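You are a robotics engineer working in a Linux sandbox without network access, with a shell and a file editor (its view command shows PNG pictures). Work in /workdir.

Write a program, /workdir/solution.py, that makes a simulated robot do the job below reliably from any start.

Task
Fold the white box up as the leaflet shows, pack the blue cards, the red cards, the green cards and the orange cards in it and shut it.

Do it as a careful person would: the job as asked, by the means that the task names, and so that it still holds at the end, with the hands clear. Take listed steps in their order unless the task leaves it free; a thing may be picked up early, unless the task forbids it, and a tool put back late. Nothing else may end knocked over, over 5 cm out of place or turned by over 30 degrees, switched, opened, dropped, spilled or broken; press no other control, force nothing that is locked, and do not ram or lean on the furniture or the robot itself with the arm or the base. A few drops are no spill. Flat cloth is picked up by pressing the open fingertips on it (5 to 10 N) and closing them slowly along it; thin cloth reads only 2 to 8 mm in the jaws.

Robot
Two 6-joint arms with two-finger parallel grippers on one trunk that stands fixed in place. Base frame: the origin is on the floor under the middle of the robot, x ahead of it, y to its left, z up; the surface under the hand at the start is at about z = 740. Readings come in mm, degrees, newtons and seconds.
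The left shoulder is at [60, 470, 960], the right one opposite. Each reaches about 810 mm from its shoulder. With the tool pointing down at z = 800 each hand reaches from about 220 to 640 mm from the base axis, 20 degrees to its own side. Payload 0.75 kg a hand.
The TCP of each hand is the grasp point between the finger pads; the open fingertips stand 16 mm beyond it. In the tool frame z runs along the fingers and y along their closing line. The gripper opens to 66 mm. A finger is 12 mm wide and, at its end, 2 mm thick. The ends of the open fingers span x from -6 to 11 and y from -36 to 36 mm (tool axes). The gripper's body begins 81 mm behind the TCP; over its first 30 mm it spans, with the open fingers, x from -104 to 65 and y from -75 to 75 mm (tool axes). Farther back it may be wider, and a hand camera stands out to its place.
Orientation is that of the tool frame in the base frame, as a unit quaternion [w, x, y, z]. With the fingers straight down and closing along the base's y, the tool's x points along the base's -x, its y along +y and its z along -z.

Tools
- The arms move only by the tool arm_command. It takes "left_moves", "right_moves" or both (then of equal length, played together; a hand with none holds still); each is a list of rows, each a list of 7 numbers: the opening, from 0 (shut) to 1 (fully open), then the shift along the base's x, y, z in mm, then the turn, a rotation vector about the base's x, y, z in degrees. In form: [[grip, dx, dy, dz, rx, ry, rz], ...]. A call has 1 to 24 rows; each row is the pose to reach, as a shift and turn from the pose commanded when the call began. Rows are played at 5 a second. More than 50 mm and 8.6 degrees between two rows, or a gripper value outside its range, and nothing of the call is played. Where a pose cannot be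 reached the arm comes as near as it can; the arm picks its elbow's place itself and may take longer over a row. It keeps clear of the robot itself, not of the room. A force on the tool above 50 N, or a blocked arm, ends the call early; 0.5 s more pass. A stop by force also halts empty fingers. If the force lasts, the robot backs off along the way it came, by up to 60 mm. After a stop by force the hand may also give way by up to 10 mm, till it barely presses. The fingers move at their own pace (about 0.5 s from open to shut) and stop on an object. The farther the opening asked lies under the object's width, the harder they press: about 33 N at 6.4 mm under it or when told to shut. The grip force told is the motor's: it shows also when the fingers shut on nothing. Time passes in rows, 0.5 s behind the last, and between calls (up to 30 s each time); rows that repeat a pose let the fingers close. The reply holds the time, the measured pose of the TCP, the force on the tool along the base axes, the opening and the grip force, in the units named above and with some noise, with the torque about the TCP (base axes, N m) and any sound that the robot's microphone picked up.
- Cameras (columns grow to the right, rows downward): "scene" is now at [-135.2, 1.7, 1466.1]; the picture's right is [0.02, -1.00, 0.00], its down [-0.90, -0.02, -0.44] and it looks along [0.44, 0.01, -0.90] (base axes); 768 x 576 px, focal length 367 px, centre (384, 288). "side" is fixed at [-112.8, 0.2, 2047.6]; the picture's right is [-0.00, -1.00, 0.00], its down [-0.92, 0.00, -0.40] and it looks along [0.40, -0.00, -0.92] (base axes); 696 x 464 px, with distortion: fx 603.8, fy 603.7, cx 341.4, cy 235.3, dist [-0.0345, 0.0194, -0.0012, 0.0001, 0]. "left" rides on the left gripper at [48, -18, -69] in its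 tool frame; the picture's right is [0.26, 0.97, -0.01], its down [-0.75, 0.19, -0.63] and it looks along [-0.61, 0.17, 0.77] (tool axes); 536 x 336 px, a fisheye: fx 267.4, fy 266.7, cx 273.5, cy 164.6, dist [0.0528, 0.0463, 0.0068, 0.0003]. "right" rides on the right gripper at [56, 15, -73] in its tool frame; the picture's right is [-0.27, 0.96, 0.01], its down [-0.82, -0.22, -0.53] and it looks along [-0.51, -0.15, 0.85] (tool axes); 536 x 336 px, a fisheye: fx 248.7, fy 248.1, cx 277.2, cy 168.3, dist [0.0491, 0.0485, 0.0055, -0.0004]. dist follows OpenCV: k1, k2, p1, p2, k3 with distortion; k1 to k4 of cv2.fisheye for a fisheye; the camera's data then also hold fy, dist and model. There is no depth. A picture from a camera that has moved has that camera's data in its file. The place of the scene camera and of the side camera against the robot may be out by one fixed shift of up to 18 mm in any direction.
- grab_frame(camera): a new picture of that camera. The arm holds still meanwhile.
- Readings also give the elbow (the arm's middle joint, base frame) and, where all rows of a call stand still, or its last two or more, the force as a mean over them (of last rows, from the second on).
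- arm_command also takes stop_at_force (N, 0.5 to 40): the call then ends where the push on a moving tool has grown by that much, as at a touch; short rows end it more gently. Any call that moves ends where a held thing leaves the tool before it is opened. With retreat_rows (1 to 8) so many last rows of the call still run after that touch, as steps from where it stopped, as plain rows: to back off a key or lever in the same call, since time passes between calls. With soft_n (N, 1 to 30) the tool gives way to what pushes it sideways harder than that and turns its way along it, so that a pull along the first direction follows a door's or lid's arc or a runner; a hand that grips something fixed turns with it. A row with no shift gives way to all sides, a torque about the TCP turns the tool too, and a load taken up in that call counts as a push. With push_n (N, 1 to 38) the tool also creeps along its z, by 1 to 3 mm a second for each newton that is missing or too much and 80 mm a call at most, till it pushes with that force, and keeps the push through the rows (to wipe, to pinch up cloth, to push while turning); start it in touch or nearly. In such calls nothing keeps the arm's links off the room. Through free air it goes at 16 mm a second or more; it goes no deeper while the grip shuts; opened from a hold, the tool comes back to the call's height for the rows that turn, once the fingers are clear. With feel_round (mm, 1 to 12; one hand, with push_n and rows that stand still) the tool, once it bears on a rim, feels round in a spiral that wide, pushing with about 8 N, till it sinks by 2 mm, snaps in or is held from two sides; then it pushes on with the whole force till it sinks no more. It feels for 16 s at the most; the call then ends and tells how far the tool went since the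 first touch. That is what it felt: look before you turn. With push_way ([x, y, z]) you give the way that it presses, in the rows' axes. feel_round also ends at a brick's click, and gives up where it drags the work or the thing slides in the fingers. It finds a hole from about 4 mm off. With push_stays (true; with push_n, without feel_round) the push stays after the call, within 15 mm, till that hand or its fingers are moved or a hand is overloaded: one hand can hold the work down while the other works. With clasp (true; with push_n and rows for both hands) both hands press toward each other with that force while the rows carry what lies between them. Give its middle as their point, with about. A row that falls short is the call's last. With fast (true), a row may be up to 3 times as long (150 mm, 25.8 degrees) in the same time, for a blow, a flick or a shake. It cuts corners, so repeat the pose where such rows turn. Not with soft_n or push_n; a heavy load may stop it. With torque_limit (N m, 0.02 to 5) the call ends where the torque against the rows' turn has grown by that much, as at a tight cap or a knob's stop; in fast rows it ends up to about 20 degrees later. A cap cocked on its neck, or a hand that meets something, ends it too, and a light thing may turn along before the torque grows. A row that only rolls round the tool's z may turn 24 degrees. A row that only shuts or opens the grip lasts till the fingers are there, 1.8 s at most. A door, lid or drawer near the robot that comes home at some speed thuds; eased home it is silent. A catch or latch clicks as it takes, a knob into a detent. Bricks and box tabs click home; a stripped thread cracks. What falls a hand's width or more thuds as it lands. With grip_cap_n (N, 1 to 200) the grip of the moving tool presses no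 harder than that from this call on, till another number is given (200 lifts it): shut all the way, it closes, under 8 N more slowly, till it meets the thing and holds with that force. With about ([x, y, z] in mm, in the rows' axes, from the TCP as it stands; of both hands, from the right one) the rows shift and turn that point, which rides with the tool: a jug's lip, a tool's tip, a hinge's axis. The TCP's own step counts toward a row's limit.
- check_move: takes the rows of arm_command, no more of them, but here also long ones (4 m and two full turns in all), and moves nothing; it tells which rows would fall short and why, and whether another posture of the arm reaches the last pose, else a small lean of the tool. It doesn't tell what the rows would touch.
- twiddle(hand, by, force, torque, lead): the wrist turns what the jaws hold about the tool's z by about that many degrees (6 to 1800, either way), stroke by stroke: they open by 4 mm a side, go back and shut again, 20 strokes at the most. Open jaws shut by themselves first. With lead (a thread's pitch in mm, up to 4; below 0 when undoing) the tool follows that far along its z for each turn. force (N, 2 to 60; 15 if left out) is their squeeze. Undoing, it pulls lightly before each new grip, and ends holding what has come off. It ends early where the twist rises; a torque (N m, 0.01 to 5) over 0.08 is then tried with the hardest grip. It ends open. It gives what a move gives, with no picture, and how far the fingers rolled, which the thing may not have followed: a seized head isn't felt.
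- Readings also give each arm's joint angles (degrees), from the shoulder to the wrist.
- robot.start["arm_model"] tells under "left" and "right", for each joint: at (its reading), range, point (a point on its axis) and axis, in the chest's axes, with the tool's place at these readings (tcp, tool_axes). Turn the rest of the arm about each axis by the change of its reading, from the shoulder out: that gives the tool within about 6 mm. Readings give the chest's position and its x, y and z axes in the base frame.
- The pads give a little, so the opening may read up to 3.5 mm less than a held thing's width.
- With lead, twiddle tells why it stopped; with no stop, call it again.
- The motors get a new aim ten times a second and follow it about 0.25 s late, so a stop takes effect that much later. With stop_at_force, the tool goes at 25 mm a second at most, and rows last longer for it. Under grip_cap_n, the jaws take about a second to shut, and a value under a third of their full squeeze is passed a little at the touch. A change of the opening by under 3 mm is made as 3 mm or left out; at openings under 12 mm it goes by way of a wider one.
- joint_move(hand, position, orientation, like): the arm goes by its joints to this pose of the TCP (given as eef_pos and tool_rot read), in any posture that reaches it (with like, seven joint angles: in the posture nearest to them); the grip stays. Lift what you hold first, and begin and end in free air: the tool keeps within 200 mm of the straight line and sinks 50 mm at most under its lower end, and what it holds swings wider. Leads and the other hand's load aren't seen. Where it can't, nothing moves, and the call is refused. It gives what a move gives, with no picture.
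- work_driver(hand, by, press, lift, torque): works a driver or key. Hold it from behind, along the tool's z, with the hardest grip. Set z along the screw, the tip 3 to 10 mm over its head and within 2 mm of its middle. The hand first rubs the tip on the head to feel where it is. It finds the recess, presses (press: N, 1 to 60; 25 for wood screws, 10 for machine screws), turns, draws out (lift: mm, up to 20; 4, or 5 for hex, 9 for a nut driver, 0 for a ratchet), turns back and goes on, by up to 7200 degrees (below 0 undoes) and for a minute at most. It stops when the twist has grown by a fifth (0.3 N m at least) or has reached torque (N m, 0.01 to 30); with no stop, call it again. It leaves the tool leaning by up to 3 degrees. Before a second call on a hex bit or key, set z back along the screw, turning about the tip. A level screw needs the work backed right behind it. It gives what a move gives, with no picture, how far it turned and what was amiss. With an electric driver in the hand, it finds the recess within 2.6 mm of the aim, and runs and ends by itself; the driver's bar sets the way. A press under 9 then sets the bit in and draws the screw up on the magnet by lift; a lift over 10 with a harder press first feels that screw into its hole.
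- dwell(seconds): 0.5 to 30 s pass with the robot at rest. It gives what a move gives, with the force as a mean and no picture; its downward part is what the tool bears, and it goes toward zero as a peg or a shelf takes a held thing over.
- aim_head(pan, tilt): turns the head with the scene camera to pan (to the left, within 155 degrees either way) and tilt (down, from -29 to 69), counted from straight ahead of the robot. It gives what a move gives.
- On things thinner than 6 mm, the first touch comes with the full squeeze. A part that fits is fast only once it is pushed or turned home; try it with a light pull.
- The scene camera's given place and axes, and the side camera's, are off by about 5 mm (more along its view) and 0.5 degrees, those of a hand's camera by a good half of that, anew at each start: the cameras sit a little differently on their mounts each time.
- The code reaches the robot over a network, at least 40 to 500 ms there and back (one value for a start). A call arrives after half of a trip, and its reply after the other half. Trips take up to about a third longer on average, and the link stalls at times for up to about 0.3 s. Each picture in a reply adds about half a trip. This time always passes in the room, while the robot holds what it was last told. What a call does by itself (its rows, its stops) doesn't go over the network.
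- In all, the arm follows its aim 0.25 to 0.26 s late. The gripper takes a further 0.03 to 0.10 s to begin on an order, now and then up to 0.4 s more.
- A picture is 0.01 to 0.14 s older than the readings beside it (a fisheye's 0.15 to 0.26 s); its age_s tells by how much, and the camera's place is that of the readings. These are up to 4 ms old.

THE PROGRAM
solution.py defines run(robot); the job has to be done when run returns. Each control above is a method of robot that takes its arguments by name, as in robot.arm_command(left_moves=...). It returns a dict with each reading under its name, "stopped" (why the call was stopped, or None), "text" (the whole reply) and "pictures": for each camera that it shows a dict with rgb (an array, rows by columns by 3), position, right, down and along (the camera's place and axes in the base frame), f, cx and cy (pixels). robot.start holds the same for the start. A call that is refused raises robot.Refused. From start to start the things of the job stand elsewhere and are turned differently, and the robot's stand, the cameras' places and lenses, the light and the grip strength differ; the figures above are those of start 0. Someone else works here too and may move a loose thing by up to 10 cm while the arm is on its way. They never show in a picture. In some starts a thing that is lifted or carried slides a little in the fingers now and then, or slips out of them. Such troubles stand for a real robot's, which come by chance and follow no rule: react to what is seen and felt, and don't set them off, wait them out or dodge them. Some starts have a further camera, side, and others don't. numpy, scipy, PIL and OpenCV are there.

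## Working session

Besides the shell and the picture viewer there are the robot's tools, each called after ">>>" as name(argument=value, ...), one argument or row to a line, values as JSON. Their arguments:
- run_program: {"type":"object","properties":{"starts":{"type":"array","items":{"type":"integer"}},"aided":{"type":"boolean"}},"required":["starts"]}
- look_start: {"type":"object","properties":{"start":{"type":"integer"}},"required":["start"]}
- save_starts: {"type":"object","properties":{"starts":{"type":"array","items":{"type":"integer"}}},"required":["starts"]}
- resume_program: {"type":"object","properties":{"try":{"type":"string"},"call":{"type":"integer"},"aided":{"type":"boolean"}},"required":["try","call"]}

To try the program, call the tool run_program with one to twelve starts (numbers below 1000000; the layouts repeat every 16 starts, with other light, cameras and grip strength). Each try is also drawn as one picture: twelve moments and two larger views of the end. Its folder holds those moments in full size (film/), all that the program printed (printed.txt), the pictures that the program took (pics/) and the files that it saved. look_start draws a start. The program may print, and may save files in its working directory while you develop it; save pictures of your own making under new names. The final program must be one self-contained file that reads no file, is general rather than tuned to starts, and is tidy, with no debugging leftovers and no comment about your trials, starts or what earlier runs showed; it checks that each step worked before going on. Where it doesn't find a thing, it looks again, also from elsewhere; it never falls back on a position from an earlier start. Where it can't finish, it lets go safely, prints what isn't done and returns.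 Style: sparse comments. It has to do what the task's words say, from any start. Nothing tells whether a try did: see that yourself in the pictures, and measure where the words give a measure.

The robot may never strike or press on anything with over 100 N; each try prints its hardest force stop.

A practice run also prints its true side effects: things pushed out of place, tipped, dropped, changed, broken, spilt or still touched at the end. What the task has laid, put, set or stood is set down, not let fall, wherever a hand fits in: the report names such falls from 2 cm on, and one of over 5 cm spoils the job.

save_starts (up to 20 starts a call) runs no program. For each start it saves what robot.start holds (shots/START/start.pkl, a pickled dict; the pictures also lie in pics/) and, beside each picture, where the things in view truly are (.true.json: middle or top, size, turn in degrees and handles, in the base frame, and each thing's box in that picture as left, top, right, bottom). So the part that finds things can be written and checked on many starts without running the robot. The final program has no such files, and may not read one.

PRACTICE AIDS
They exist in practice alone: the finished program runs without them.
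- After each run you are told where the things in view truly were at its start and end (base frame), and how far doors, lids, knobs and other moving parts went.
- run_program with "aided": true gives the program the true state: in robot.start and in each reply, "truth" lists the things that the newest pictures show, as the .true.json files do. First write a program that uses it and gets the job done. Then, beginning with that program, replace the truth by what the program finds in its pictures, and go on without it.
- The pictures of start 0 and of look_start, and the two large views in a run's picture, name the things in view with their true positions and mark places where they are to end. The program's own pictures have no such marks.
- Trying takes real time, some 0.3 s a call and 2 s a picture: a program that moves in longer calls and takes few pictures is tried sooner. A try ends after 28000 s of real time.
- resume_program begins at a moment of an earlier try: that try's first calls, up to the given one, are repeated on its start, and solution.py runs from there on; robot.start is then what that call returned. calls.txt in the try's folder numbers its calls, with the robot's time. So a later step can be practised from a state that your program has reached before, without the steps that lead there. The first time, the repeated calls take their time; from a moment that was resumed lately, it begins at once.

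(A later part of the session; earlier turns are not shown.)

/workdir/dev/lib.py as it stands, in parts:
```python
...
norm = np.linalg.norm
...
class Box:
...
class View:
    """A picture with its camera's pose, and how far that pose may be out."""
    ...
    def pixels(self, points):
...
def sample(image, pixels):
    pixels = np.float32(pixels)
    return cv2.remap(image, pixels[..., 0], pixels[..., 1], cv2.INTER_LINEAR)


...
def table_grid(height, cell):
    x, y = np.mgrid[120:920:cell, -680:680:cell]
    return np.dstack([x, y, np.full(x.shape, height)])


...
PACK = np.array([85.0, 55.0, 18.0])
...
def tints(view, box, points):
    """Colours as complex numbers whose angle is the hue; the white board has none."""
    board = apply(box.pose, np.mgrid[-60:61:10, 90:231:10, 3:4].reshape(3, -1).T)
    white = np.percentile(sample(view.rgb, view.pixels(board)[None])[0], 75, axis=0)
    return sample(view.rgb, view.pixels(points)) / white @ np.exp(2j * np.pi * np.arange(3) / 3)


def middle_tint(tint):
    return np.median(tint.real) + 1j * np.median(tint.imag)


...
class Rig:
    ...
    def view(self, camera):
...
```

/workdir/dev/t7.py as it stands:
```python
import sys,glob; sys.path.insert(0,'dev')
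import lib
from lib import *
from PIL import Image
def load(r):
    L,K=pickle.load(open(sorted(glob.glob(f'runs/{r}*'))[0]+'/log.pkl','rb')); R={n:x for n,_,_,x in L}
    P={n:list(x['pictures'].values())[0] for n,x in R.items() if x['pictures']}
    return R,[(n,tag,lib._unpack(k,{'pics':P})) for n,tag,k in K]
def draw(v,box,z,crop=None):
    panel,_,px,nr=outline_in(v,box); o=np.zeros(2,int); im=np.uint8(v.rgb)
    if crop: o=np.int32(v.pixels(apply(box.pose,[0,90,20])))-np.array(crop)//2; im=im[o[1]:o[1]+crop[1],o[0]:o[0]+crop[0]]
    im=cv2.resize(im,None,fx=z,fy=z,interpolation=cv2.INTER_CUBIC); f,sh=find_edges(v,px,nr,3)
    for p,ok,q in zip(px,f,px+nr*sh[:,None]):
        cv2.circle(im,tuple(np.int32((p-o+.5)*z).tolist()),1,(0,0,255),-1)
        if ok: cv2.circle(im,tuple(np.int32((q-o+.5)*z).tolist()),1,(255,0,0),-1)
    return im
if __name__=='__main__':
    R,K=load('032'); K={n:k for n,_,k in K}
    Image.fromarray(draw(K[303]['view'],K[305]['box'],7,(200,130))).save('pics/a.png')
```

```bash
cd /workdir && cat src/d_job.py
```

```text
# --------------------------------------------------------- the work bench

class Bench:
    """Keeps track of the box and the packs, and moves the hands about them."""

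    def __init__(self, robot):
        self.rig = Rig(robot)
        self.box = self.lid_arm = self.front_arm = self.table_edge = None
        self.packs, self.packed, self.tilts = {}, {}, {}

    def move(self, paths, step=25, rest=0, **options):
        self.rig.move(paths, step, rest, **options)

    def aim(self, *args, **options):
        return Aim.at(self.box.pose, *args, **options)

    def spot(self, name, angle, out, along=0, depth=-BOARD / 2, **others):
        """In the box frame: a point of a panel, the panel's outward direction and its normal."""
        pose = Box(np.eye(4), self.box.angles).bent({**others, name: angle}).frames()[name]
        point, outward, axis = crease(name)
        return (apply(pose, point + out * outward + along * abs(axis) + depth * UP),
                pose[:3, :3] @ outward, pose[:3, 2])

    def tip(self, arm, finger=0):
        side = finger * np.sign(np.linalg.det(self.box.pose))
        return apply(inv(self.box.pose) @ arm.pose, TIP + [0, side * arm.gap / 2, 0])

    def raised(self, aim, height):
        return aim.moved(UP * max(0, self.box.pose[2, 3] + height + TIP[2] - aim.pose[2, 3]))

    def rise(self, arm, height=85):
        return [arm.aim.moved(), self.raised(arm.aim, height)]

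    def way(self, arm, aim, height=85):
        return [*self.rise(arm, height), self.raised(aim, height), aim]

    def push(self, arm, force):
        return arm.aim.moved(force=self.box.pose[:3, :3] @ force)

    def work_against(self, holder, arm, aims, step, rest=0):
        """Moves one hand while the holding hand counters its sideways push on the box."""
        def counter(aim):
            force = -1.3 * aim.force * [1, 1, 0]
            twist = np.cross(apply(aim.pose, TIP) - apply(pose, TIP), force)[2]
            return Aim(pose, holder.aim.gap, force + holder.aim.force * UP, twist)

        pose, rows = holder.aim.pose, arm.rows(aims, step)
        self.move({arm: rows, holder: [*map(counter, rows)]}, rest=rest)

    def park(self, *arms):
        for arm in self.rig.arms.values():
            arm.trim = np.zeros(6)
        self.move({arm: [Aim.at(np.eye(4), (250, 400 * arm.side, 960), (0, 0, 0), OPEN)]
                   for arm in arms or self.rig.arms.values()}, step=30)

    def post(self, arm, out=1):
        """Where a hand waits at its end of the box, looking along it."""
        s = 1 if arm is self.lid_arm else -1
        return self.aim((0, 87 + 213 * s + (60 * s - 20) * out, 160), (0, 0, -90 * s), OPEN)

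    def withdraw(self, *arms, height=100):
        for arm in arms:
            if norm(difference(self.post(arm).pose, arm.aim.pose)) > 20:
                self.move({arm: [*self.rise(arm, height), self.post(arm)]}, step=30)

    def let_go(self):
        arms = self.rig.arms.values()
        self.move({arm: [arm.aim.moved(gap=min(OPEN, arm.gap + 20) if arm.gap > 1 else 0)]
                   for arm in arms}, rest=3, grip_cap_n=200)
        if self.box:
            self.move({arm: self.rise(arm, 130) for arm in arms}, step=15)

    def survey(self):
        self.park()
        for pan in (0, 25, -25):
            self.rig.take(self.rig.robot.aim_head(pan=pan, tilt=52))
            self.box = find_blank(self.rig.view('scene'))
            if self.box:
                break
        if pan:
            self.rig.take(self.rig.robot.aim_head(pan=0, tilt=52))
        expect(self.box, 'the flat box is nowhere to be seen')
        order = HANDS if np.linalg.det(self.box.pose) > 0 else HANDS[::-1]
        self.lid_arm, self.front_arm = (self.rig.arms[hand] for hand in order)
        DBG('survey', self.box.pose[:3, 3], heading(self.box.pose[:, 0]), TRUTH())

    def calibrate(self):
        """Uses the flat blank as a target to bring the arms and the cameras into one frame."""
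        self.survey()
        sights = self.sight(self.front_arm, -1, -70) + self.sight(self.lid_arm, 1, 170)
        view = self.rig.view('scene')
        expect(agreement(view, self.box).mean() > 0.2, 'the box was moved')
        told = inv(self.rig.head_error) @ view.pose
        view.pivot, view.doubt = self.box.pose[:3, 3], (20, 0.6)
        Fit([view], self.box, [1e-3] * 6)
        pose = self.adjust(sights)
        self.rig.head_error = pose @ inv(self.box.pose) @ view.pose @ inv(told)
        self.box, view.pose = Box(pose), self.rig.head_error @ told
        self.table_edge = table_front(view, pose[2, 3])
        KEEP('cal', view=view, box=self.box)
        DBG('table', np.array(self.table_edge) * [100, 1], pose[:3, 3], ERR(self))

    def sight(self, arm, s, v):
        """In several postures: the arm's joint readings, and its tool as seen against the blank."""
        stops = [((-30, v, 110), (-15, 15 * s, 0)),
                 ((60, v, 70), (-15, 30 * s, 45 * s)),
                 ((50, v + 30 * s, 60), (-5, 35 * s, 90 * s)),
                 ((-90, v, 70), (-10, 20 * s, 90 * s)),
                 ((-70, v + 50 * s, 60), (0, 5 * s, 0)),
                 ((-20, v - 30 * s, 90), (-25, 20 * s, -45 * s)),
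                 ((-30, v + 30 * s, 80), (-10, 10 * s, -90 * s))]
        x, y, z = apply(self.box.pose, (0, v, 0))
        mirror = self.lid_arm.side
        over = frame((np.clip(x, 380, 430), y - mirror * v, z), np.diag([1, mirror, 1]))
        error, sights = np.eye(4), []
        for k, (point, stance) in enumerate(stops):
            aim = Aim.at(over, point, stance, OPEN)
            if k and arm.strain(aim) > 45:
                continue
            self.move({arm: [aim]}, step=30, rest=2)
            view = self.rig.picture(arm.hand)
            if k == 0:
                arm.mount = frame(finger_shift(view, arm.reading))
            camera = arm.mount @ inv(arm.reading) @ view.pose
            view.pose = error @ arm.pose @ camera
            view.pivot, view.doubt = arm.pose[:3, 3], (12, 3)
            fit = Fit([view], self.box, [1e-3] * 6, reaches=(40, 30, 16, 8, 5, 3))
            KEEP('sight', view=view, box=self.box, counts=fit.counts, total=fit.total, spread=fit.spread, agree=agreement(view, self.box).mean())
            if fit.counts[0] > 60 and fit.spread[6:9].max() < 1:
                seen = view.pose @ inv(camera)
                error = frame(difference(seen, arm.pose)[:3])
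                sights.append((arm, arm.measured, inv(self.box.pose) @ seen))
        self.park(arm)
        DBG('sights', arm.hand, len(sights), arm.mount[:3, 3])
        expect(len(sights) >= 3, f'the {arm.hand} camera did not find the box')
        return sights

    def adjust(self, sights):
        """Finds the joints' offsets that suit the sights; returns the blank's true pose."""
        centre = self.box.pose[:3, 3]
        prior = np.array([20, 20, 20, 0.3, 0.3, 2] + [0.6, 0.8, 0.8, 2, 2, 2, 0.35, 0.35, 0.35] * 2)
        level = np.r_[0, 0, 0, np.degrees(np.cross(self.box.pose[:3, 2], UP)), np.zeros(18)]

        def misfits(x):
            pose, rows = nudge(x[:6], centre) @ self.box.pose, []
            for arm, q, seen in sights:
                own = x[6:].reshape(2, 9)[HANDS.index(arm.hand)]
                tool = arm.forward(q + own[:6]) @ frame(axes=rot(own[6:]))
                rows.append(difference(pose @ seen, tool) / [1.3, 1.3, 1.3, 0.3, 0.3, 0.3])
            return np.r_[np.ravel(rows), (x - level) / prior]

        x = least_squares(misfits, level, loss='soft_l1', f_scale=2, x_scale=prior).x
        DBG('adjust', x, misfits(x)[:-24].reshape(-1, 6).std(0))
        for arm, own in zip(self.rig.arms.values(), x[6:].reshape(2, 9)):
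            arm.q = arm.q - arm.offset + own[:6]
            arm.offset, arm.mount = own[:6], frame(axes=rot(own[6:])) @ arm.mount
            arm.aim = Aim(arm.forward(arm.q), arm.aim.gap)
        return nudge(x[:6], centre) @ self.box.pose

    def locate(self, shapes=()):
        """Finds the box again in the head camera's picture; returns that picture."""
        def fitted(box):
            return Fit([view], box, (10, 10, 0.01, 0.01, 0.01, 3)).box

        view = self.rig.view('scene')
        box = fitted(self.box)
        if agreement(view, box).mean() < 0.3 or norm(difference(box.pose, self.box.pose)) > 10:
            for guess in map(self.box.bent, ({}, *shapes[::1 + len(shapes) // 9])):
                box = max(box, fitted(guess), fitted(search(view, guess, range(-45, 46, 3))),
                          key=lambda b: agreement(view, b).sum())
        self.box = box
        return view

    def confirm(self):
        """With a hand about to touch the box: is it still where it was?"""
        known = self.box
        view = self.locate()
        change = difference(self.box.pose, known.pose)
        KEEP('confirm', view=view, box=self.box, known=known)
        expect(norm(change[:2]) < 7 and abs(change[5]) < 3, 'the box was moved')
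        self.box = known

    def measure(self, views, *choices):
        """Fits the box and its creases; each choice lists the shapes that a part may have."""
        KEEP('look', views=views, box=self.box, choices=choices)
        doubt = (3, 3, 0.01, 0.01, 0.01, 1)
        self.box = Fit(views, self.box, doubt, reaches=(5, 3, 2)).box
        for shapes in choices:
            self.box = max(map(self.box.bent, shapes), key=lambda box: sum(
                (agreement(view, box) + 0.4).sum() for view in views))
            hinges = {name: 4 for name in shapes[0] if name != 'top'}
            self.box = Fit(views, self.box, doubt, hinges, (5, 3, 2)).box
        DBG('look', [int(100 * agreement(view, self.box).mean()) for view in views], ERR(self))
        expect(agreement(views[0], self.box).mean() > 0.1, 'the box does not look as it should')

    def look(self, *choices):
        """Measures the box from above and from both ends, with the hands clear."""
        arms = self.front_arm, self.lid_arm
        self.withdraw(*arms)
        views = [self.locate(*choices[:1])]
        self.move({arm: [self.post(arm, 0)] for arm in arms}, step=30, rest=2)
        views += map(self.rig.view, HANDS)
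        self.move({arm: [self.post(arm)] for arm in arms}, step=30)
        self.measure(views, *choices)

    def hold(self, arm, point, stance, gap=0, force=28, height=BOARD):
        """Pins the box to the table; fingertips set apart also keep it from turning."""
        self.move({arm: self.way(arm, self.aim((*point, 75), stance, gap), 100)}, step=30)
        self.confirm()
        down = self.aim((*point, height), stance, gap)
        self.move({arm: [down.moved(UP * 12), down.moved(UP * 5), down,
                         down.moved(force=-force * UP)]}, step=18)

    def slide_box(self, x, y, spare=0):
        """Brings the box, square to the robot, to a place where both arms can work on it."""
        for slack in (1, 1.3, 1.7, 2.2):
            pose = self.box.pose
            step = np.r_[x, y * self.lid_arm.side, 0, 0, 0, 0] - np.r_[
                pose[:2, 3], 0, 0, 0, heading(pose[:, 0])]
            if max(-step[0] / 6, step[0] / 9, abs(step[1]) / 12, abs(step[5]) / 4.5) < slack:
                return
            goal = nudge(step, pose[:3, 3]) @ pose
            if norm(step[:2]) > 25 or spare:
                self.clear_way(goal, spare)
            if self.box.angles['front'] > 80:
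                self.slide_by_wall(self.front_arm, (-30, -78.2, 22), (-15, 0, 0), goal)
            elif self.box.angles['near side'] > 50:
                self.slide_by_wall(self.lid_arm, (-108.5, 15, 16), (0, 22, 90), goal, splay=10)
            else:
                self.slide_by_ends(goal)
            self.box, spare = Box(goal, self.box.angles), 0
            self.look()
        raise Trouble('the box did not slide')

    def slide_by_ends(self, goal):
        """Takes the flat blank along between two fingertips that press on its ends."""
        def ends(arm, s):
            choices = [[Aim.at(pose, (0, 70.7 + 253.8 * s, 0), (-lean, 12 * s, 0), 64, s)
                        for pose in (self.box.pose, goal)] for lean in (0, 8, 16, 24)]
            return min(choices, key=lambda aims: sum(map(arm.strain, aims)))

        hovers, slides = {}, {}
        for arm, s in (self.lid_arm, 1), (self.front_arm, -1):
            (a, b), out = ends(arm, s), s * self.box.pose[:3, 1]
            hovers[arm] = self.way(arm, a.moved(8 * out + 60 * UP), 110)
            slides[arm] = [a.moved(7 * out + 8 * UP), a.moved(6 * out, force=-4 * UP),
                           a.moved(force=-4 * UP), a.moved(force=-4 * UP - 4 * out),
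                           *(a.moved(force=-down * UP - 8 * out) for down in (4, 3, 2, 1)),
                           *(a.moved(height * UP, force=-8 * out) for height in range(7)),
                           *(a.toward(b, t).moved(7 * UP, force=-8 * out)
                             for t in np.linspace(0, 1, 14)),
                           b.moved(force=-8 * out), b.moved(force=-4 * out), b.moved(8 * out)]
        self.move(hovers, step=30)
        self.confirm()
        self.move(slides, step=15)
        self.move({arm: self.rise(arm, 110) for arm in slides})

    def slide_by_wall(self, arm, point, stance, goal, splay=0):
        def straddle(pose):
            return Aim.at(pose, np.subtract(point, (splay, 0, 0)), stance, 40 + splay)

        self.move({arm: self.way(arm, self.raised(straddle(self.box.pose), 72), 100)}, step=30)
        self.confirm()
        self.move({arm: [straddle(self.box.pose)]}, step=15)
        self.move({arm: [Aim.at(self.box.pose, point, stance, 0)]}, step=4, rest=2)
        expect(0.7 < arm.gap < 13, 'the wall is not between the fingers')
        self.move({arm: [Aim.at(goal, point, stance, 0)]}, step=12)
        self.move({arm: [straddle(goal)]}, step=4, rest=2)
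        self.move({arm: self.rise(arm)})

    # ------------------------------------------------------------- packs

    def find_packs(self):
        wanted = [colour for colour in HUES if colour not in self.packed]
        self.packs = {}
        self.park()
        for pan in (0, 30, -30):
            if pan:
                self.rig.take(self.rig.robot.aim_head(pan=pan, tilt=52))
            view = self.rig.view('scene') if pan else self.locate()
            taken = [apply(self.box.pose, pack.place) for pack in self.packed.values()]
            taken += [pack.place for pack in self.packs.values()]
            self.packs.update(spot_packs(view, self.box, wanted, taken))
            KEEP('packs', view=view, box=self.box, packs=self.packs, taken=taken, wanted=wanted)
            wanted = [colour for colour in wanted if colour not in self.packs]
            if not wanted:
                break
        if pan:
            self.rig.take(self.rig.robot.aim_head(pan=0, tilt=52))
        DBG('packs', *[PERR(self, c, p) for c, p in self.packs.items()], *wanted)

    def clear_way(self, goal, spare):
        """Sets aside the packs that lie where the box is to go."""
        known = self.box.pose
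        self.find_packs()
        expect(norm(difference(self.box.pose, known)) < 8, 'the box was moved')
        shape = np.vstack(Box(np.eye(4), self.box.angles).corners())
        if self.box.angles['near side'] <= 50:
            shape = np.vstack([shape, (0, -197, 0), (0, 338, 0)])
        ground = np.vstack([apply(pose, shape)
                            for pose in (known, goal, goal @ frame((0, spare, 0)))])
        for colour in sorted(self.packs, key=lambda c: -abs(self.packs[c].place[1])):
            if overlap(self.packs[colour].footprint(20 if spare else 8), ground):
                self.carry_pack(colour, self.free_place(colour, ground), 30)
                self.park()

    def free_place(self, colour, ground):
        pack = self.packs[colour]
        arm = self.arm_for(pack)
        others = [ground] + [p.footprint() for c, p in self.packs.items() if c != colour]
        places = [(x, y * arm.side, self.box.pose[2, 3])
                  for x in range(290, 581, 10) for y in range(250, 441, 10)
                  if x > np.polyval(self.table_edge, y * arm.side) + 55]
        for place in sorted(places, key=lambda p: norm(p - pack.place)):
            room = Pack(frame(place), pack.scale).footprint(27)
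            if not any(overlap(room, other) for other in others):
                return frame(place)
        raise Trouble(f'there is no room to set the {colour} cards aside')

    def arm_for(self, pack):
        return self.rig.arms['left' if pack.place[1] > 0 else 'right']

    @staticmethod
    def on_pack(pose, lean, gap=OPEN, height=0):
        return Aim.at(pose, (-7 * sin(lean), 0, 5 + height), (lean, 0, 0), gap)

    @staticmethod
    def swing(start, end):
        """From one aim to another, turning about the vertical alone so that a pack stays level."""
        step = (end.numbers() - start.numbers()) * [1, 1, 1, 0, 0, 1]
        return [Aim(nudge(step * t, start.pose[:3, 3]) @ start.pose, 0)
                for t in np.linspace(0, 1, 6)]

    def plan_carry(self, arm, start, end, height):
        """The easiest way to carry a pack by its long sides: (start, end, lean), or None."""
        def ways(pose):
            ahead = heading(pose[:3, 3] - arm.points[1])
            return [p for p in (pose, pose @ frame(axes=rot(UP * 180)))
                    if abs(heading(p[:, 0])) < 160 and abs(heading(p[:, 0]) - ahead) < 165]

        best, plan, leans = np.inf, None, range(-20 if height > 50 else -35, 31, 5)
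        for a, b, lean in product(ways(start), ways(end), leans):
            strains = [*map(arm.strain, self.swing(self.on_pack(a, lean), self.on_pack(b, lean)))]
            cost = 2 * abs(lean) + max(strains) + strains[0] + strains[-1]
            if max(strains) < 90 and cost < best:
                best, plan = cost, (a, b, lean)
        return plan

    def inspect(self, arm, colour):
        """Measures a pack with the camera of the hand that hovers over it."""
        view, pack = self.rig.view(arm.hand), self.packs[colour]
        KEEP('inspect', view=view, pack=pack, colour=colour, box=self.box)
        yaws = heading(pack.pose[:, 0]) + np.arange(-90, 90, 5)
        pack = fit_pack(view, pack.place, yaws, 40, 2, (0.93, 1, 1.07), 0.005)
        score = pack.score
        pack = fit_pack(view, pack.place, heading(pack.pose[:, 0]) + np.arange(-4, 5), 5, 1)
        DBG('inspect', round(score * 100), PERR(self, colour, pack))
        expect(score > 1.35, f'the {colour} cards were moved')
        change = difference(pack.pose, self.packs[colour].pose)
        self.packs[colour] = pack
        return norm(change[:2]) < 12 and abs(change[5]) < 15

    def bring_near(self, arm, colour):
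        """Moves a far pack toward the shoulder, if need be with the fingertips hooked behind it."""
        def blocked(shift):
            swept = np.vstack([pack.footprint(), pack.footprint(20) + shift])
            return sum(overlap(swept, other) for other in others)

        def hook(place):
            lean = np.interp(norm((arm.points[1] - place)[:2]), (540, 690), (0, 36))
            return Aim.at(frame(place), UP * 6,
                          (lean * cos(home), lean * sin(home), 10 * arm.side), 0)

        pack = self.packs[colour]
        home = heading(arm.points[1] - pack.place)
        others = self.box.corners() + [p.footprint() for c, p in self.packs.items() if c != colour]
        shift = min((rot(UP * (home + turn)) @ [length, 0, 0] for length in (90, 70)
                     for turn in (0, 15, -15, 30, -30, 45, -45)), key=blocked)
        goal, way = frame(shift) @ pack.pose, unit(shift)
        if self.plan_carry(arm, pack.pose, goal, 8):
            return self.carry_pack(colour, goal, 8)
        edge = ((pack.footprint() - pack.place) @ way).min()
        aims = [hook(pack.place + s * way) for s in np.arange(edge - 30, edge + norm(shift), 6)]
        aims = [aim for aim in aims if arm.strain(aim) < 125]
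        expect(aims, f'the {colour} cards are out of reach')
        DBG('hook', colour, shift, len(aims))
        self.move({arm: self.way(arm, aims[0].moved(UP * 25), 70)}, step=30)
        self.move({arm: [*aims, aims[-1].moved(UP * 30 - 8 * way)]}, step=8)
        self.move({arm: self.rise(arm)})
        self.find_packs()

    def take_pack(self, arm, colour, goal, height):
        for _ in range(6):
            expect(colour in self.packs, f'the {colour} cards are nowhere to be seen')
            plan = self.plan_carry(arm, self.packs[colour].pose, goal, height)
            if not plan:
                self.bring_near(arm, colour)
                continue
            start, end, lean = plan
            DBG('grasp', colour, heading(start[:, 0]), heading(end[:, 0]), lean)
            back = np.interp(lean, (-35, -10, 30), (100, 15, 55))
            hover = self.on_pack(start @ frame((-back, 0, 0)), max(lean, -10), height=55)
            self.move({arm: self.way(arm, hover, 70)}, step=30, rest=2)
            if self.inspect(arm, colour):
                break
        else:
            raise Trouble(f'the {colour} cards are out of reach')
        pack = self.packs[colour]
        turn = wrap(heading(pack.pose[:, 0]) - heading(start[:, 0]), 180)
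        pose = frame(pack.place, start[:3, :3] @ rot(UP * turn))
        self.move({arm: [self.on_pack(pose, lean, height=45)]}, step=12)
        for aside in (0, 2.5, -2.5):
            grasp = self.on_pack(pose @ frame((0, aside, 0)), lean)
            self.move({arm: [grasp.moved(UP * 22)]}, step=12)
            self.rig.settle(arm)
            self.move({arm: [grasp]}, step=6)
            SHOW(self, 'down', arm)
            if arm.pose[2, 3] < grasp.pose[2, 3] + 7:
                break
        else:
            raise Trouble(f'a finger landed on the {colour} cards')
        self.move({arm: [grasp.moved(gap=0)]}, rest=3)
        expect(44 < arm.gap < 64, f'the {colour} cards are not between the fingers')
        return end, lean

    def carry_pack(self, colour, goal, height):
        """Takes a pack and sets it down at a goal, coming to it at that height over the table."""
        def check():
            expect(arm.gap > width - 4, f'the {colour} cards slipped out of the fingers')

        def carry_to(down):
            self.move({arm: [self.raised(arm.aim, height + 5)]}, step=12)
            check()
            self.move({arm: self.swing(arm.aim, self.raised(down, height + 5))}, step=20)
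            self.rig.settle(arm)
            check()
            self.move({arm: [down, down.moved(force=-3 * UP)]}, step=8)
            SHOW(self, 'set', arm)
            check()
            expect(arm.pose[2, 3] < down.pose[2, 3] + 16, f'the {colour} cards caught on something')

        arm = self.arm_for(self.packs[colour])
        end, lean = self.take_pack(arm, colour, goal, height)
        width, source = arm.gap, arm.aim
        try:
            carry_to(self.on_pack(end, lean, 0))
        except Trouble:
            check()
            carry_to(source)
            raise
        self.move({arm: [arm.aim.moved(gap=min(OPEN, width + 8))]}, rest=3)
        self.move({arm: self.rise(arm)}, step=15)
        self.packs[colour] = Pack(end, (width + 1.2) / PACK[1])
```

```bash
cd /workdir && cat dev/t30.py dev/t31.py dev/t45.py dev/t42.py; ls -la /tmp/packs.pkl
```

```text
# dataset of pack-finding views -> /tmp/packs.pkl
import sys,os; sys.path.insert(0,'dev')
from t7 import *
D=[];I=[]
for d in sorted(glob.glob('runs/05[3]*')+glob.glob('runs/06[0479]*')+glob.glob('runs/0[7-9]*'))+sorted(glob.glob('runs/1*')):
    r=d[5:]
    try: R,K=load(r)
    except Exception as e: continue
    last=None; n0=len(D)
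    for n,t,k in K:
        T={c:k['truth'].get(c+' cards') for c in HUES}
        if t=='packs' and all(T.values()):
            key=str([T[c]['centre'] for c in HUES])+str(np.round(k['box'].pose[:2,3]/30))
            if key==last or (len(D)-n0>=2 and (len(k.get("taken",[]))%2==0 or len(D)-n0>=4)): continue
            last=key; D.append((r,n,k['view'].data,k['view'].pose,k['box'].pose,k['box'].angles,k.get('wanted',list(HUES)),k.get('taken',[]),T,k['truth']['white box']['centre']))
        if t=='inspect' and T[k['colour']]:
            I.append((r,n,k['view'].data,k['view'].pose,k['pack'].pose,k['colour'],T[k['colour']],k['box'].pose,k['truth']['white box']['centre']))
pickle.dump((D,I),open('/tmp/packs.pkl','wb')); print(len(D),len(I),sorted({d[0].split('_')[1] for d in D}))
import json
for s in sorted(map(int,os.listdir('shots'))):
    st=pickle.load(open(f'shots/{s}/start.pkl','rb')); T={t['name']:t for t in json.load(open(f'shots/{s}/pics/000_scene.true.json'))['things']}
    v=View(st['pictures']['scene']); box=find_blank(v)
    if box is None or 'white box' not in T: print(s,'nobox'); continue
    TT={c:T.get(c+' cards') for c in HUES}
    D.append(('shot%d'%s,0,v.data,v.pose,box.pose,box.angles,[c for c in HUES if TT[c]],[],TT,T['white box']['centre']))
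pickle.dump((D,I),open('/tmp/packs.pkl','wb')); print(len(D))
import sys,time; sys.path.insert(0,'dev')
from t7 import *
from multiprocessing import Pool
cv2.setNumThreads(1)
D,I=pickle.load(open('/tmp/packs.pkl','rb')); D=[d for d in D if d[0][:3]!='041']
LSA=lib.linear_sum_assignment; FP=lib.fit_pack
def f(d):
    r,n,data,pose,bp,ang,wanted,taken,T,bc=d; v=View(data); v.pose=pose; box=Box(bp,ang); off=bp[:2,3]-bc[:2]; t0=time.process_time(); M=[]; Q=[]
    lib.linear_sum_assignment=lambda m:(M.append(-m),LSA(m))[1]; lib.fit_pack=lambda *a:(Q.append(FP(*a)),Q[-1])[1]
    P=spot_packs(v,box,wanted,taken); bad=[]; C=[]
    for c in wanted:
        if c not in P: bad.append(c+' none'); continue
        e=norm(P[c].place[:2]-off-T[c]['centre'][:2]); y=wrap(heading(P[c].pose[:,0])-T[c]['yaw']-90*(T[c]['size'][1]>T[c]['size'][0]),180)
        if e>18 or abs(y)>12: bad.append('%s e%d y%d'%(c,e,y))
    for q,m in zip(Q,M[0]):
        for c,x in zip(wanted,m): C.append((r,n,c,norm(q.place[:2]-off-T[c]['centre'][:2]),x))
    return r,n,bad,C,time.process_time()-t0
O=Pool(2).map(f,D)
for r,n,bad,C,t in O:
    if bad: print(r,n,bad)
print('time',np.mean([o[4] for o in O]))
C=[c for o in O for c in o[3]]; print('true',np.sort([c[4] for c in C if c[3]<20 and c[0][0]!='s'])[:5]*100,'false',sorted([(int(c[4]*100),*c[:3]) for c in C if c[3]>70])[-8:])
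import sys,time; sys.path.insert(0,'dev')
from t7 import *
D,I=pickle.load(open('/tmp/packs.pkl','rb')); ims=[]
for a in sys.argv[1:]:
    rr,nn,c=a.split(':'); c=[h for h in HUES if h[0]==c][0]
    r,n,data,pose,bp,ang,wanted,taken,T,bc=[d for d in D if d[0]==rr and d[1]==int(nn)][0]
    v=View(data); v.pose=pose; box=Box(bp,ang); off=bp[:2,3]-bc[:2]; place=np.r_[T[c]['centre'][:2]+off,bp[2,3]]
    p=fit_pack(v,place,range(0,180,5),10,2,(0.93,1,1.07)); tint,con=stands_out(v,box,p)
    print(a,place[:2].astype(int),'score %.2f con %.3f hue %d |%.2f|'%(p.score,con,np.angle(tint,deg=True),abs(tint)),[(k,round(float(s),3)) for k,(s,q) in enumerate(vivid_places(v,box,taken)) if norm(q-place)<60])
    ims.append(cv2.resize(cv2.getRectSubPix(np.uint8(v.rgb),(80,64),tuple(map(float,v.pixels(place[None])[0]))),None,fx=2.5,fy=2.5))
ims+=[0*ims[0]]*(-len(ims)%6)
cv2.imwrite('pics/a.png',np.vstack([np.hstack(ims[k:k+6]) for k in range(0,len(ims),6)])[...,::-1])
import pickle,numpy as np,sys,re,glob
G={'__name__':'x'}; exec(open('dev/lib.py').read(),G); globals().update({k:v for k,v in G.items() if k[:2]!='__'}); G['DBG']=lambda *a:0
for d in sys.argv[1:]:
    log,keep=pickle.load(open(d+'/log.pkl','rb')); pics={n:list(r['pictures'].values())[0] for n,name,kw,r in log if name=='grab_frame'}
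    looks=[(n,k) for n,t,k in keep if t=='look' and len(k['views'])==3]
    nf=pickle.load(open(d+'/ck_flap.pkl','rb'))[0]; nb=pickle.load(open(d+'/ck_blue.pkl','rb'))[0]
    job=object.__new__(Job); s=d[5:]
    k=_unpack([k for n,k in looks if n<nb][-1],{'pics':pics}); job.box=k['box']; G['_S']['truth']=k['truth']
    for name in ('near wing','far wing'):
        job.measure(k['views'],[{name:a} for a in range(0,125,4)])
        tn=_TN[name] if np.linalg.det(job.box.pose)>0 else _TN[{'near wing':'far wing','far wing':'near wing'}[name]]
        s+=' %.0f(%.0f)'%(job.box.angles[name],k['truth']['white box '+tn]['now'])
    k=_unpack(looks[-1][1],{'pics':pics}); job.box=k['box']
    job.measure(k['views'],Job.LIDS,*([{f'{end} wing': a} for a in (90, 20, 0, -20)] for end in ENDS))
    print(s,'| end',[round(job.box.angles[n]) for n in('back','lid','near wing','far wing')],flush=True)
-rw-r--r-- 1 agent agent 465837616 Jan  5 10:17 /tmp/packs.pkl
```

```bash
cd /workdir && grep -n "^def \|^class \|    def " src/a_core.py src/b_vision.py src/c_rig.py; sed -n '/^class View/,/^class Box/p' src/b_vision.py | head -90; sed -n '/^def agreement/,/^def [a-z]*(/p' src/b_vision.py; sed -n '/^def table_grid/,/^$/p' src/b_vision.py; cat dev/t7.py
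```

```text
src/a_core.py:25:class Trouble(Exception):
src/a_core.py:29:class Unfinished(Exception):
src/a_core.py:33:def expect(condition, complaint):
src/a_core.py:40:def sin(a):
src/a_core.py:44:def cos(a):
src/a_core.py:48:def heading(v):
src/a_core.py:52:def wrap(a, period=360):
src/a_core.py:56:def unit(v):
src/a_core.py:61:def rot(vector):
src/a_core.py:65:def turn_of(matrix):
src/a_core.py:69:def frame(position=(0, 0, 0), axes=np.eye(3)):
src/a_core.py:76:def squared_up(columns):
src/a_core.py:81:def apply(pose, points):
src/a_core.py:85:def nudge(twist, pivot):
src/a_core.py:90:def difference(a, b):
src/a_core.py:94:def attitude(lean_u, lean_v, spin):
src/a_core.py:101:def read_pose(reply, hand):
src/a_core.py:106:class Aim:
src/a_core.py:109:    def __init__(self, pose, gap, force=(0, 0, 0), twist=0):
src/a_core.py:113:    def at(cls, where, point, stance, gap, finger=0, force=(0, 0, 0)):
src/a_core.py:121:    def moved(self, shift=(0, 0, 0), gap=None, force=(0, 0, 0)):
src/a_core.py:124:    def numbers(self):
src/a_core.py:130:    def toward(self, other, t):
src/a_core.py:138:class Arm:
src/a_core.py:145:    def __init__(self, start, hand):
src/a_core.py:164:    def chain(self, q):
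src/a_core.py:176:    def forward(self, q):
src/a_core.py:179:    def inverse(self, pose, q):
src/a_core.py:191:    def sag(pose, jacobian):
src/a_core.py:197:    def read(self, reply):
src/a_core.py:207:    def pose(self):
src/a_core.py:210:    def is_slack(self):
src/a_core.py:214:    def span(self, pose):
src/a_core.py:217:    def eased(self, pose):
src/a_core.py:223:    def strain(self, aim):
src/a_core.py:232:    def rows(self, aims, step):
src/a_core.py:243:    def order(self, aim):
src/b_vision.py:5:def blank_panels():
src/b_vision.py:7:    def both(half):
src/b_vision.py:48:def panel_maps():
src/b_vision.py:55:def edge_samples(spacing=4.0):
src/b_vision.py:70:def carries(hinge, name):
src/b_vision.py:81:def crease(name):
src/b_vision.py:88:class Box:
src/b_vision.py:89:    def __init__(self, pose, angles=None):
src/b_vision.py:93:    def bent(self, angles):
src/b_vision.py:96:    def frames(self):
src/b_vision.py:105:    def corners(self):
src/b_vision.py:112:class View:
src/b_vision.py:115:    def __init__(self, picture):
src/b_vision.py:128:    def pixels(self, points):
src/b_vision.py:146:    def shows(self, pixels, margin=5):
src/b_vision.py:150:    def across(self, points, along, outward):
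src/b_vision.py:157:def sample(image, pixels):
src/b_vision.py:162:def first_hit(frames, eye, points, skip):
src/b_vision.py:178:def outline_in(view, box):
src/b_vision.py:203:def edge_strength(view, pixels, normals, reach):
src/b_vision.py:215:def find_edges(view, pixels, normals, reach):
src/b_vision.py:224:def agreement(view, box):
src/b_vision.py:237:class Fit:
src/b_vision.py:240:    def __init__(self, views, box, doubt, hinges=None, reaches=(8, 5, 3, 3)):
src/b_vision.py:255:    def match(self, view, reach):
src/b_vision.py:264:    def placed(self, panel, flat):
src/b_vision.py:268:    def misfit(self, view, match):
src/b_vision.py:272:    def improve(self, matches, scale):
src/b_vision.py:303:def table_grid(height, cell):
src/b_vision.py:308:def search(view, box, yaws):
src/b_vision.py:329:def find_blank(view):
src/b_vision.py:339:def table_front(view, height):
src/b_vision.py:341:    def colours(x, y):
src/b_vision.py:356:def finger_shift(view, tool):
src/c_rig.py:5:class Rig:
src/c_rig.py:8:    def __init__(self, robot):
src/c_rig.py:14:    def take(self, reply):
src/c_rig.py:20:    def move(self, paths, step=25.0, rest=0, **options):
src/c_rig.py:39:    def play(self, rows, options):
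src/c_rig.py:55:    def regain(self):
src/c_rig.py:68:    def settle(self, arm, tolerance=1.0):
src/c_rig.py:78:    def picture(self, camera):
src/c_rig.py:81:    def view(self, camera):
class View:
    """A picture with its camera's pose, and how far that pose may be out."""

    def __init__(self, picture):
        self.data = picture
        self.pose = frame(picture['position'],
                          squared_up([picture[k] for k in ('right', 'down', 'along')]))
        self.pivot = self.pose[:3, 3]
        self.doubt = (0.3, 0.02)
        self.rgb = rgb = np.asarray(picture['rgb'], np.float32)
        paleness = np.log((2 * rgb[..., 2] + 10) / (rgb[..., 0] + rgb[..., 1] + 10))
        self.white = np.percentile(rgb[..., 2], 97)
        dark = np.float32(rgb.max(2) < 0.38 * np.percentile(rgb.max(2), 97))
        hands = cv2.morphologyEx(dark, cv2.MORPH_OPEN, np.ones((5, 5)))
        self.layers = np.dstack([rgb[..., 2], paleness, hands])

    def pixels(self, points):
        d = self.data
        x, y, z = np.moveaxis((points - self.pose[:3, 3]) @ self.pose[:3, :3], -1, 0)
        k = d.get('dist')
        if d.get('model') == 'fisheye':
            r = np.hypot(x, y) + 1e-9
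            t = np.arctan2(r, z)
            scale = t * np.polyval([*k[::-1], 1], t * t) / r
            a, b = x * scale, y * scale
        else:
            a, b = x / np.maximum(z, 1), y / np.maximum(z, 1)
            if k is not None:
                r = a * a + b * b
                scale = np.polyval([k[4], k[1], k[0], 1], r)
                a, b = (a * scale + 2 * k[2] * a * b + k[3] * (r + 2 * a * a),
                        b * scale + 2 * k[3] * a * b + k[2] * (r + 2 * b * b))
        return np.stack([d['cx'] + d['f'] * a, d['cy'] + (d.get('fy') or d['f']) * b], -1)

    def shows(self, pixels, margin=5):
        size = np.array(self.rgb.shape[1::-1])
        return ((pixels > margin) & (pixels < size - 1 - margin)).all(-1)

    def across(self, points, along, outward):
        """Pixels of points on edges, and the edges' outward normals in the picture."""
        p = self.pixels(points)
        n = unit((self.pixels(points + along) - p)[:, ::-1] * [1, -1])
        return p, n * np.sign((n * (self.pixels(points + outward) - p)).sum(1))[:, None]


def sample(image, pixels):
    pixels = np.float32(pixels)
    return cv2.remap(image, pixels[..., 0], pixels[..., 1], cv2.INTER_LINEAR)


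def first_hit(frames, eye, points, skip):
    """How far along the rays from the eye to the points (1 there) a panel is met."""
    nearest = np.full(len(points), np.inf)
    for k, pose in enumerate(frames):
        back = inv(pose)
        a = apply(back, eye)
        ray = apply(back, points) - a
        for level in (0, BOARD):
            t = (level - a[2]) / (ray[:, 2] + 1e-9)
            cell = np.clip((a[:2] + t[:, None] * ray[:, :2] - MAP_ORIGIN) * 2 + 0.5,
                           0, [679, 1079]).astype(int)
            hit = (PANEL_MAPS[k, cell[:, 1], cell[:, 0]] > 0) & (t > 0) & (skip != k)
            nearest[hit] = np.minimum(nearest[hit], t[hit])
    return nearest


def outline_in(view, box):
    """Edge points of the box that stand against the table or show the board's brown core."""
    frames = np.array([*box.frames().values()])
    eye = view.pose[:3, 3]
    height = np.array([apply(inv(pose), eye)[2] for pose in frames])[EDGE_PANEL]
    axes, origin = frames[EDGE_PANEL, :3, :3], frames[EDGE_PANEL, :3, 3]
    flat = EDGE_POINT + np.outer(height > BOARD / 2, UP * BOARD)
    points = np.einsum('nij,nj->ni', axes, flat) + origin
    outward = np.einsum('nij,nj->ni', axes, EDGE_NORMAL)
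    along = np.cross(outward, axes[:, :, 2])
    distance = norm(points - eye, axis=1)
    beside = unit(np.cross(along, points - eye))
    facing = (beside * outward).sum(1)
    beside *= (np.sign(facing) * distance * 3.5 / view.data['f'])[:, None]
    keep = np.isinf(first_hit(frames, eye, points + beside, EDGE_PANEL)) & (abs(facing) > 0.12)
    keep |= EDGE_OF_SLOT | EDGE_IS_CUT & ((outward * (eye - points)).sum(1) > 0.5 * distance)
    keep &= EDGE_IS_CUT | EDGE_OF_SLOT | (
        (points[:, 2] > box.pose[2, 3] + 12) & (EDGE_PANEL != NAMES.index('inner')))
    keep &= first_hit(frames, eye, points, EDGE_PANEL) > 1 - 1 / distance
    keep &= np.isfinite(first_hit(frames, eye, points - beside, -1))
    keep &= view.shows(view.pixels(points))
    return (EDGE_PANEL[keep], points[keep],
            *view.across(points[keep], along[keep], outward[keep]))

def agreement(view, box):
    """From -1 to 1 for each edge point that no hand hides: does the picture show it?"""
    panel, _, pixels, normals = outline_in(view, box)
    if len(panel) == 0:
        return np.zeros(1)
    _, slope, strength, clear = edge_strength(view, pixels, normals, 1)
    shaded = np.array([pose[2, 2] * np.sign(apply(inv(pose), view.pose[:3, 3])[2]) < 0.2
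                       for pose in box.frames().values()])
    strength = np.maximum(strength, 0.7 * abs(slope) * shaded[panel, None])
    marks = 2 * np.tanh((strength * [0.5, 0.85, 1, 0.85, 0.5]).max(1).clip(0) / 0.12) - 1
    return np.r_[0, marks[clear]]


class Fit:
    """Moves a box, some of its creases and the cameras till its outline lies on the edges seen."""

    def __init__(self, views, box, doubt, hinges=None, reaches=(8, 5, 3, 3)):
        self.views, self.box, self.hinges = views, box, list(hinges or {})
        doubts = [*doubt, *(hinges or {}).values()]
        self.size = len(doubts)
        for view in views:
            doubts += list(np.repeat(view.doubt, 3))
        self.prior = np.array(doubts, float) ** -2
        self.total = np.zeros(len(doubts))
        for reach in reaches:
            matches = [self.match(view, reach) for view in views]
            for k in range(6):
                self.improve(matches, max(0.6, reach / 3 * 0.65 ** k))
        self.counts = [(abs(self.misfit(v, m)) < 1.2).sum() for v, m in zip(views, matches)]
        self.spread = np.sqrt(np.diag(inv(self.information)))

    def match(self, view, reach):
        panel, points, pixels, normals = outline_in(view, self.box)
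        if len(panel) == 0:
            return panel, points, pixels, normals
        found, shift = find_edges(view, pixels, normals, reach)
        back = inv(np.array([*self.box.frames().values()]))[panel]
        flat = np.einsum('nij,nj->ni', back[:, :3, :3], points) + back[:, :3, 3]
        return panel[found], flat[found], (pixels + normals * shift[:, None])[found], normals[found]

    def placed(self, panel, flat):
        poses = np.array([*self.box.frames().values()])[panel]
        return np.einsum('nij,nj->ni', poses[:, :3, :3], flat) + poses[:, :3, 3]

    def misfit(self, view, match):
        panel, flat, seen, normals = match
        return ((seen - view.pixels(self.placed(panel, flat))) * normals).sum(1)

    def improve(self, matches, scale):
        frames = self.box.frames()
        centre = self.box.pose[:3, 3]
        mirror = np.sign(np.linalg.det(self.box.pose))
        self.information, pull = np.diag(self.prior), -self.prior * self.total
        for k, (view, (panel, flat, seen, normals)) in enumerate(zip(self.views, matches)):
            points = self.placed(panel, flat)
            pixels = view.pixels(points)
            error = ((seen - pixels) * normals).sum(1)
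            slope = np.stack([((view.pixels(points + d * 0.01) - pixels) * normals).sum(1) * 100
                              for d in np.eye(3)], 1)
            rows = np.zeros((len(points), len(self.total)))
            rows[:, :6] = np.c_[slope, np.radians(np.cross(points - centre, slope))]
            for j, name in enumerate(self.hinges):
                point, _, axis = crease(name)
                moment = np.cross(points - apply(frames[name], point), slope)
                rows[:, 6 + j] = (np.radians(moment @ (frames[name][:3, :3] @ axis))
                                  * mirror * CARRIED[name][panel])
            own = self.size + 6 * k
            rows[:, own:own + 6] = -np.c_[slope, np.radians(np.cross(points - view.pivot, slope))]
            weight = scale ** 2 / (scale ** 2 + error ** 2 / 2) ** 2
            self.information += (rows.T * weight) @ rows
            pull += (rows.T * weight) @ error
        step = np.linalg.solve(self.information, pull)
        self.total += step
        self.box = Box(nudge(step[:6], centre) @ self.box.pose, self.box.angles).bent(
            {name: self.box.angles[name] + step[6 + j] for j, name in enumerate(self.hinges)})
        for view, twist in zip(self.views, step[self.size:].reshape(-1, 6)):
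            view.pose = nudge(twist, view.pivot) @ view.pose


def table_grid(height, cell):
    x, y = np.mgrid[120:920:cell, -680:680:cell]
    return np.dstack([x, y, np.full(x.shape, height)])


def search(view, box, yaws):
def table_grid(height, cell):
    x, y = np.mgrid[120:920:cell, -680:680:cell]
    return np.dstack([x, y, np.full(x.shape, height)])

import sys,glob; sys.path.insert(0,'dev')
import lib
from lib import *
from PIL import Image
def load(r):
    L,K=pickle.load(open(sorted(glob.glob(f'runs/{r}*'))[0]+'/log.pkl','rb')); R={n:x for n,_,_,x in L}
    P={n:list(x['pictures'].values())[0] for n,x in R.items() if x['pictures']}
    return R,[(n,tag,lib._unpack(k,{'pics':P})) for n,tag,k in K]
def draw(v,box,z,crop=None):
    panel,_,px,nr=outline_in(v,box); o=np.zeros(2,int); im=np.uint8(v.rgb)
    if crop: o=np.int32(v.pixels(apply(box.pose,[0,90,20])))-np.array(crop)//2; im=im[o[1]:o[1]+crop[1],o[0]:o[0]+crop[0]]
    im=cv2.resize(im,None,fx=z,fy=z,interpolation=cv2.INTER_CUBIC); f,sh=find_edges(v,px,nr,3)
    for p,ok,q in zip(px,f,px+nr*sh[:,None]):
        cv2.circle(im,tuple(np.int32((p-o+.5)*z).tolist()),1,(0,0,255),-1)
        if ok: cv2.circle(im,tuple(np.int32((q-o+.5)*z).tolist()),1,(255,0,0),-1)
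    return im
if __name__=='__main__':
    R,K=load('032'); K={n:k for n,_,k in K}
    Image.fromarray(draw(K[303]['view'],K[305]['box'],7,(200,130))).save('pics/a.png')
```

```bash
cd /workdir && ./build all && python3 dev/t31.py
```

```text
064_start22 210 ['orange none']
064_start22 336 ['orange none']
064_start29 36 ['orange none']
064_start29 175 ['orange none']
064_start32 36 ['red none']
067_start32 36 ['red none']
067_start32 52 ['red none']
067_start32 73 ['red none']
069_start41 36 ['red none']
069_start41 47 ['red none']
069_start41 190 ['red none']
069_start41 354 ['red none']
069_start46 36 ['red none']
069_start46 188 ['red none']
069_start46 306 ['red none']
069_start46 373 ['red none']
shot0 0 ['red none']
shot1 0 ['green e22 y2']
shot2 0 ['red none']
shot3 0 ['orange e20 y89']
shot6 0 ['blue none']
shot10 0 ['orange e43 y15']
shot11 0 ['blue none']
shot12 0 ['orange e41 y44']
shot41 0 ['red none']
shot42 0 ['orange none']
shot43 0 ['orange none']
shot45 0 ['red none']
shot46 0 ['red none']
shot50 0 ['red none', 'orange none']
shot59 0 ['blue none', 'orange none']
shot60 0 ['orange none']
shot61 0 ['red none']
shot111 0 ['red e45 y87', 'orange none']
shot1004 0 ['orange e70 y-31']
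shot2001 0 ['orange e28 y89']
shot2002 0 ['red e13 y57']
shot2010 0 ['orange e14 y-90']
shot2011 0 ['blue none']
shot2012 0 ['orange none']
shot2105 0 ['red none']
shot2121 0 ['red none']
time 0.35867352295726496
true [0.9 1.6 5.7 5.9 6. ] false [(32, '069_start45', 186, 'orange'), (32, '069_start45', 432, 'orange'), (32, 'shot2000', 0, 'orange'), (32, 'shot3', 0, 'orange'), (33, '053_start3', 64, 'orange'), (33, 'shot2010', 0, 'orange'), (33, 'shot42', 0, 'orange'), (34, '053_start3', 411, 'orange')]
```

```bash
cd /workdir && cat > dev/t46.py <<'E'
import sys,time; sys.path.insert(0,'dev')
from t7 import *
D,I=pickle.load(open('/tmp/packs.pkl','rb')); ims=[]
for a in sys.argv[1:]:
    rr,nn=a.split(':')
    r,n,data,pose,bp,ang,wanted,taken,T,bc=[d for d in D if d[0]==rr and d[1]==int(nn)][0]
    v=View(data); v.pose=pose; box=Box(bp,ang)
    g=table_grid(bp[2,3]+18,2)[20:340]
    im=sample(v.rgb,v.pixels(g))
    ims.append(np.uint8(im[::-1,::-1]))
ims+=[0*ims[0]]*(-len(ims)%2)
cv2.imwrite('pics/a.png',np.vstack([np.hstack(ims[k:k+2]) for k in range(0,len(ims),2)])[...,::-1])
E
python3 dev/t46.py 069_start41:36 069_start46:36 064_start29:36 067_start32:36 064_start22:210 shot2105:0
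```

```text
(no output)
```

View /workdir/pics/a.png

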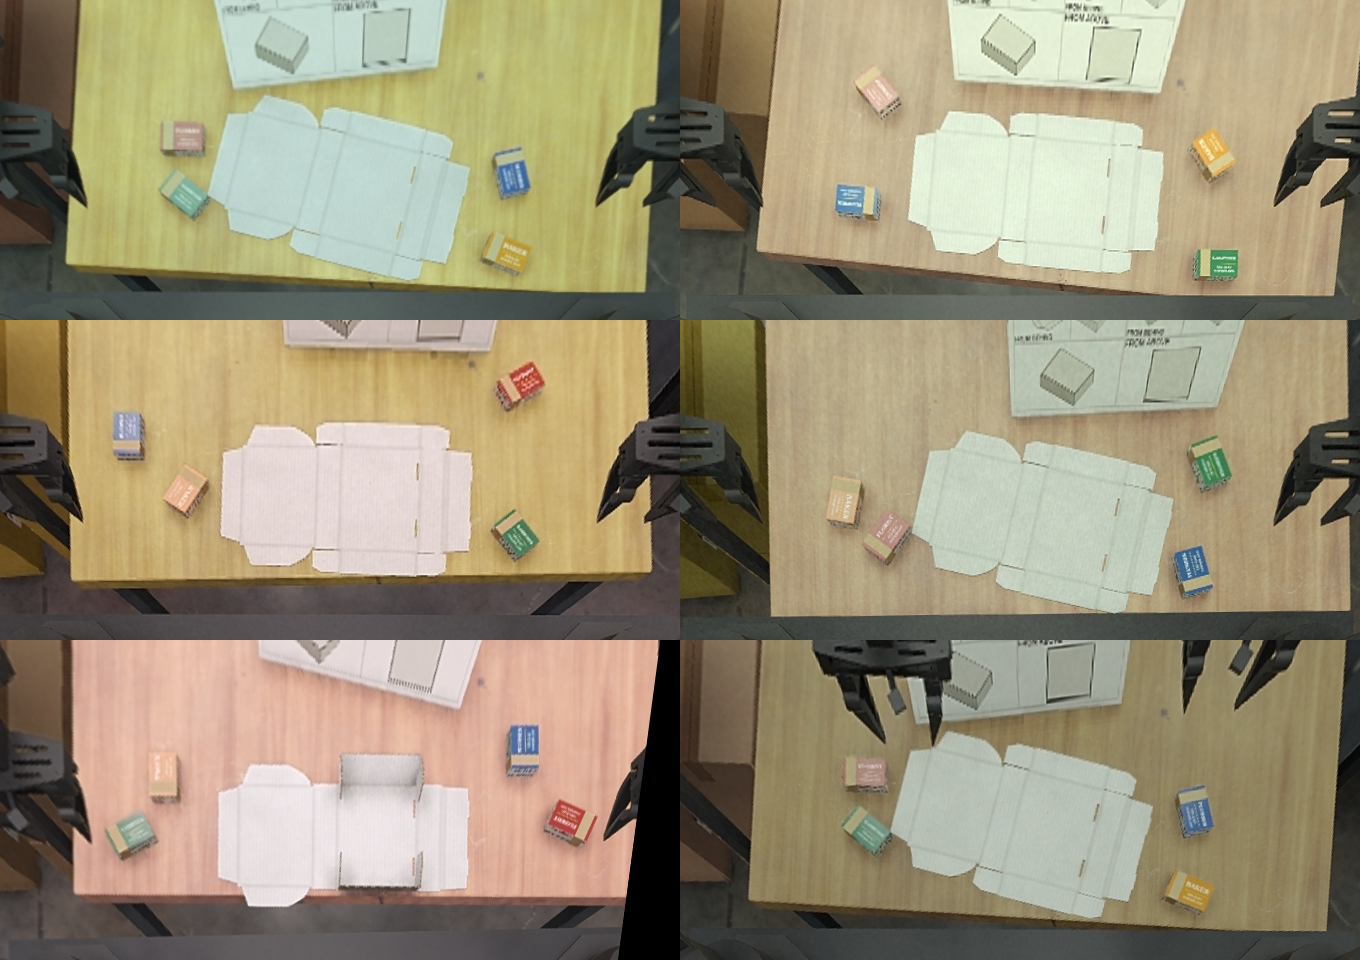

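```bash
cd /workdir && cat > dev/t47.py <<'E'
import sys,time; sys.path.insert(0,'dev')
from t7 import *
from multiprocessing import Pool
cv2.setNumThreads(1)
D,I=pickle.load(open('/tmp/packs.pkl','rb'))
def busy_map(view,box,taken):
    grid = table_grid(box.pose[2, 3] + PACK[2], 4)
    x, y = grid[..., 0], abs(grid[..., 1])
    tint = tints(view, box, grid)
    top=np.uint8(sample(view.rgb,view.pixels(grid)))
    plain=cv2.medianBlur(top,41)
    unlike=norm(np.log((top+25.)/(plain+25.)),axis=2)
    free = (abs(x - 510) < 320) & (y < 620)
    for place in taken:
        free &= norm((grid - place)[..., :2], axis=2) > 55
    wood = middle_tint(tint[(abs(x - 460) < 130) & (y < 450) & (abs(tint) > 0.06)])
    col=cv2.erode(np.float32(cv2.medianBlur(np.float32(abs(tint)),5)>0.04),np.ones((3,3)))
    L=np.log(top+25.)
    g=norm(cv2.morphologyEx(L,cv2.MORPH_GRADIENT,np.ones((3,3))),axis=2)
    s=np.clip((g-0.12)/0.12,0,1)*col*free
    return top,cv2.GaussianBlur(s,(0,0),5),grid,s
if __name__=='__main__':
  ims=[]
  for a in sys.argv[1:]:
    rr,nn=a.split(':')
    r,n,data,pose,bp,ang,wanted,taken,T,bc=[d for d in D if d[0]==rr and d[1]==int(nn)][0]
    v=View(data); v.pose=pose; box=Box(bp,ang)
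    top,s,g,s0=busy_map(v,box,taken)
    ims.append(np.hstack([x[::-1,::-1] for x in (top,np.uint8(np.dstack([s0*255]*3)),np.uint8(np.dstack([s*255]*3)))]))
  cv2.imwrite('pics/a.png',np.vstack(ims)[...,::-1])
E
python3 dev/t47.py 069_start41:36 069_start46:36 064_start29:36 067_start32:36 064_start22:210 shot2105:0
```

```text
(no output)
```

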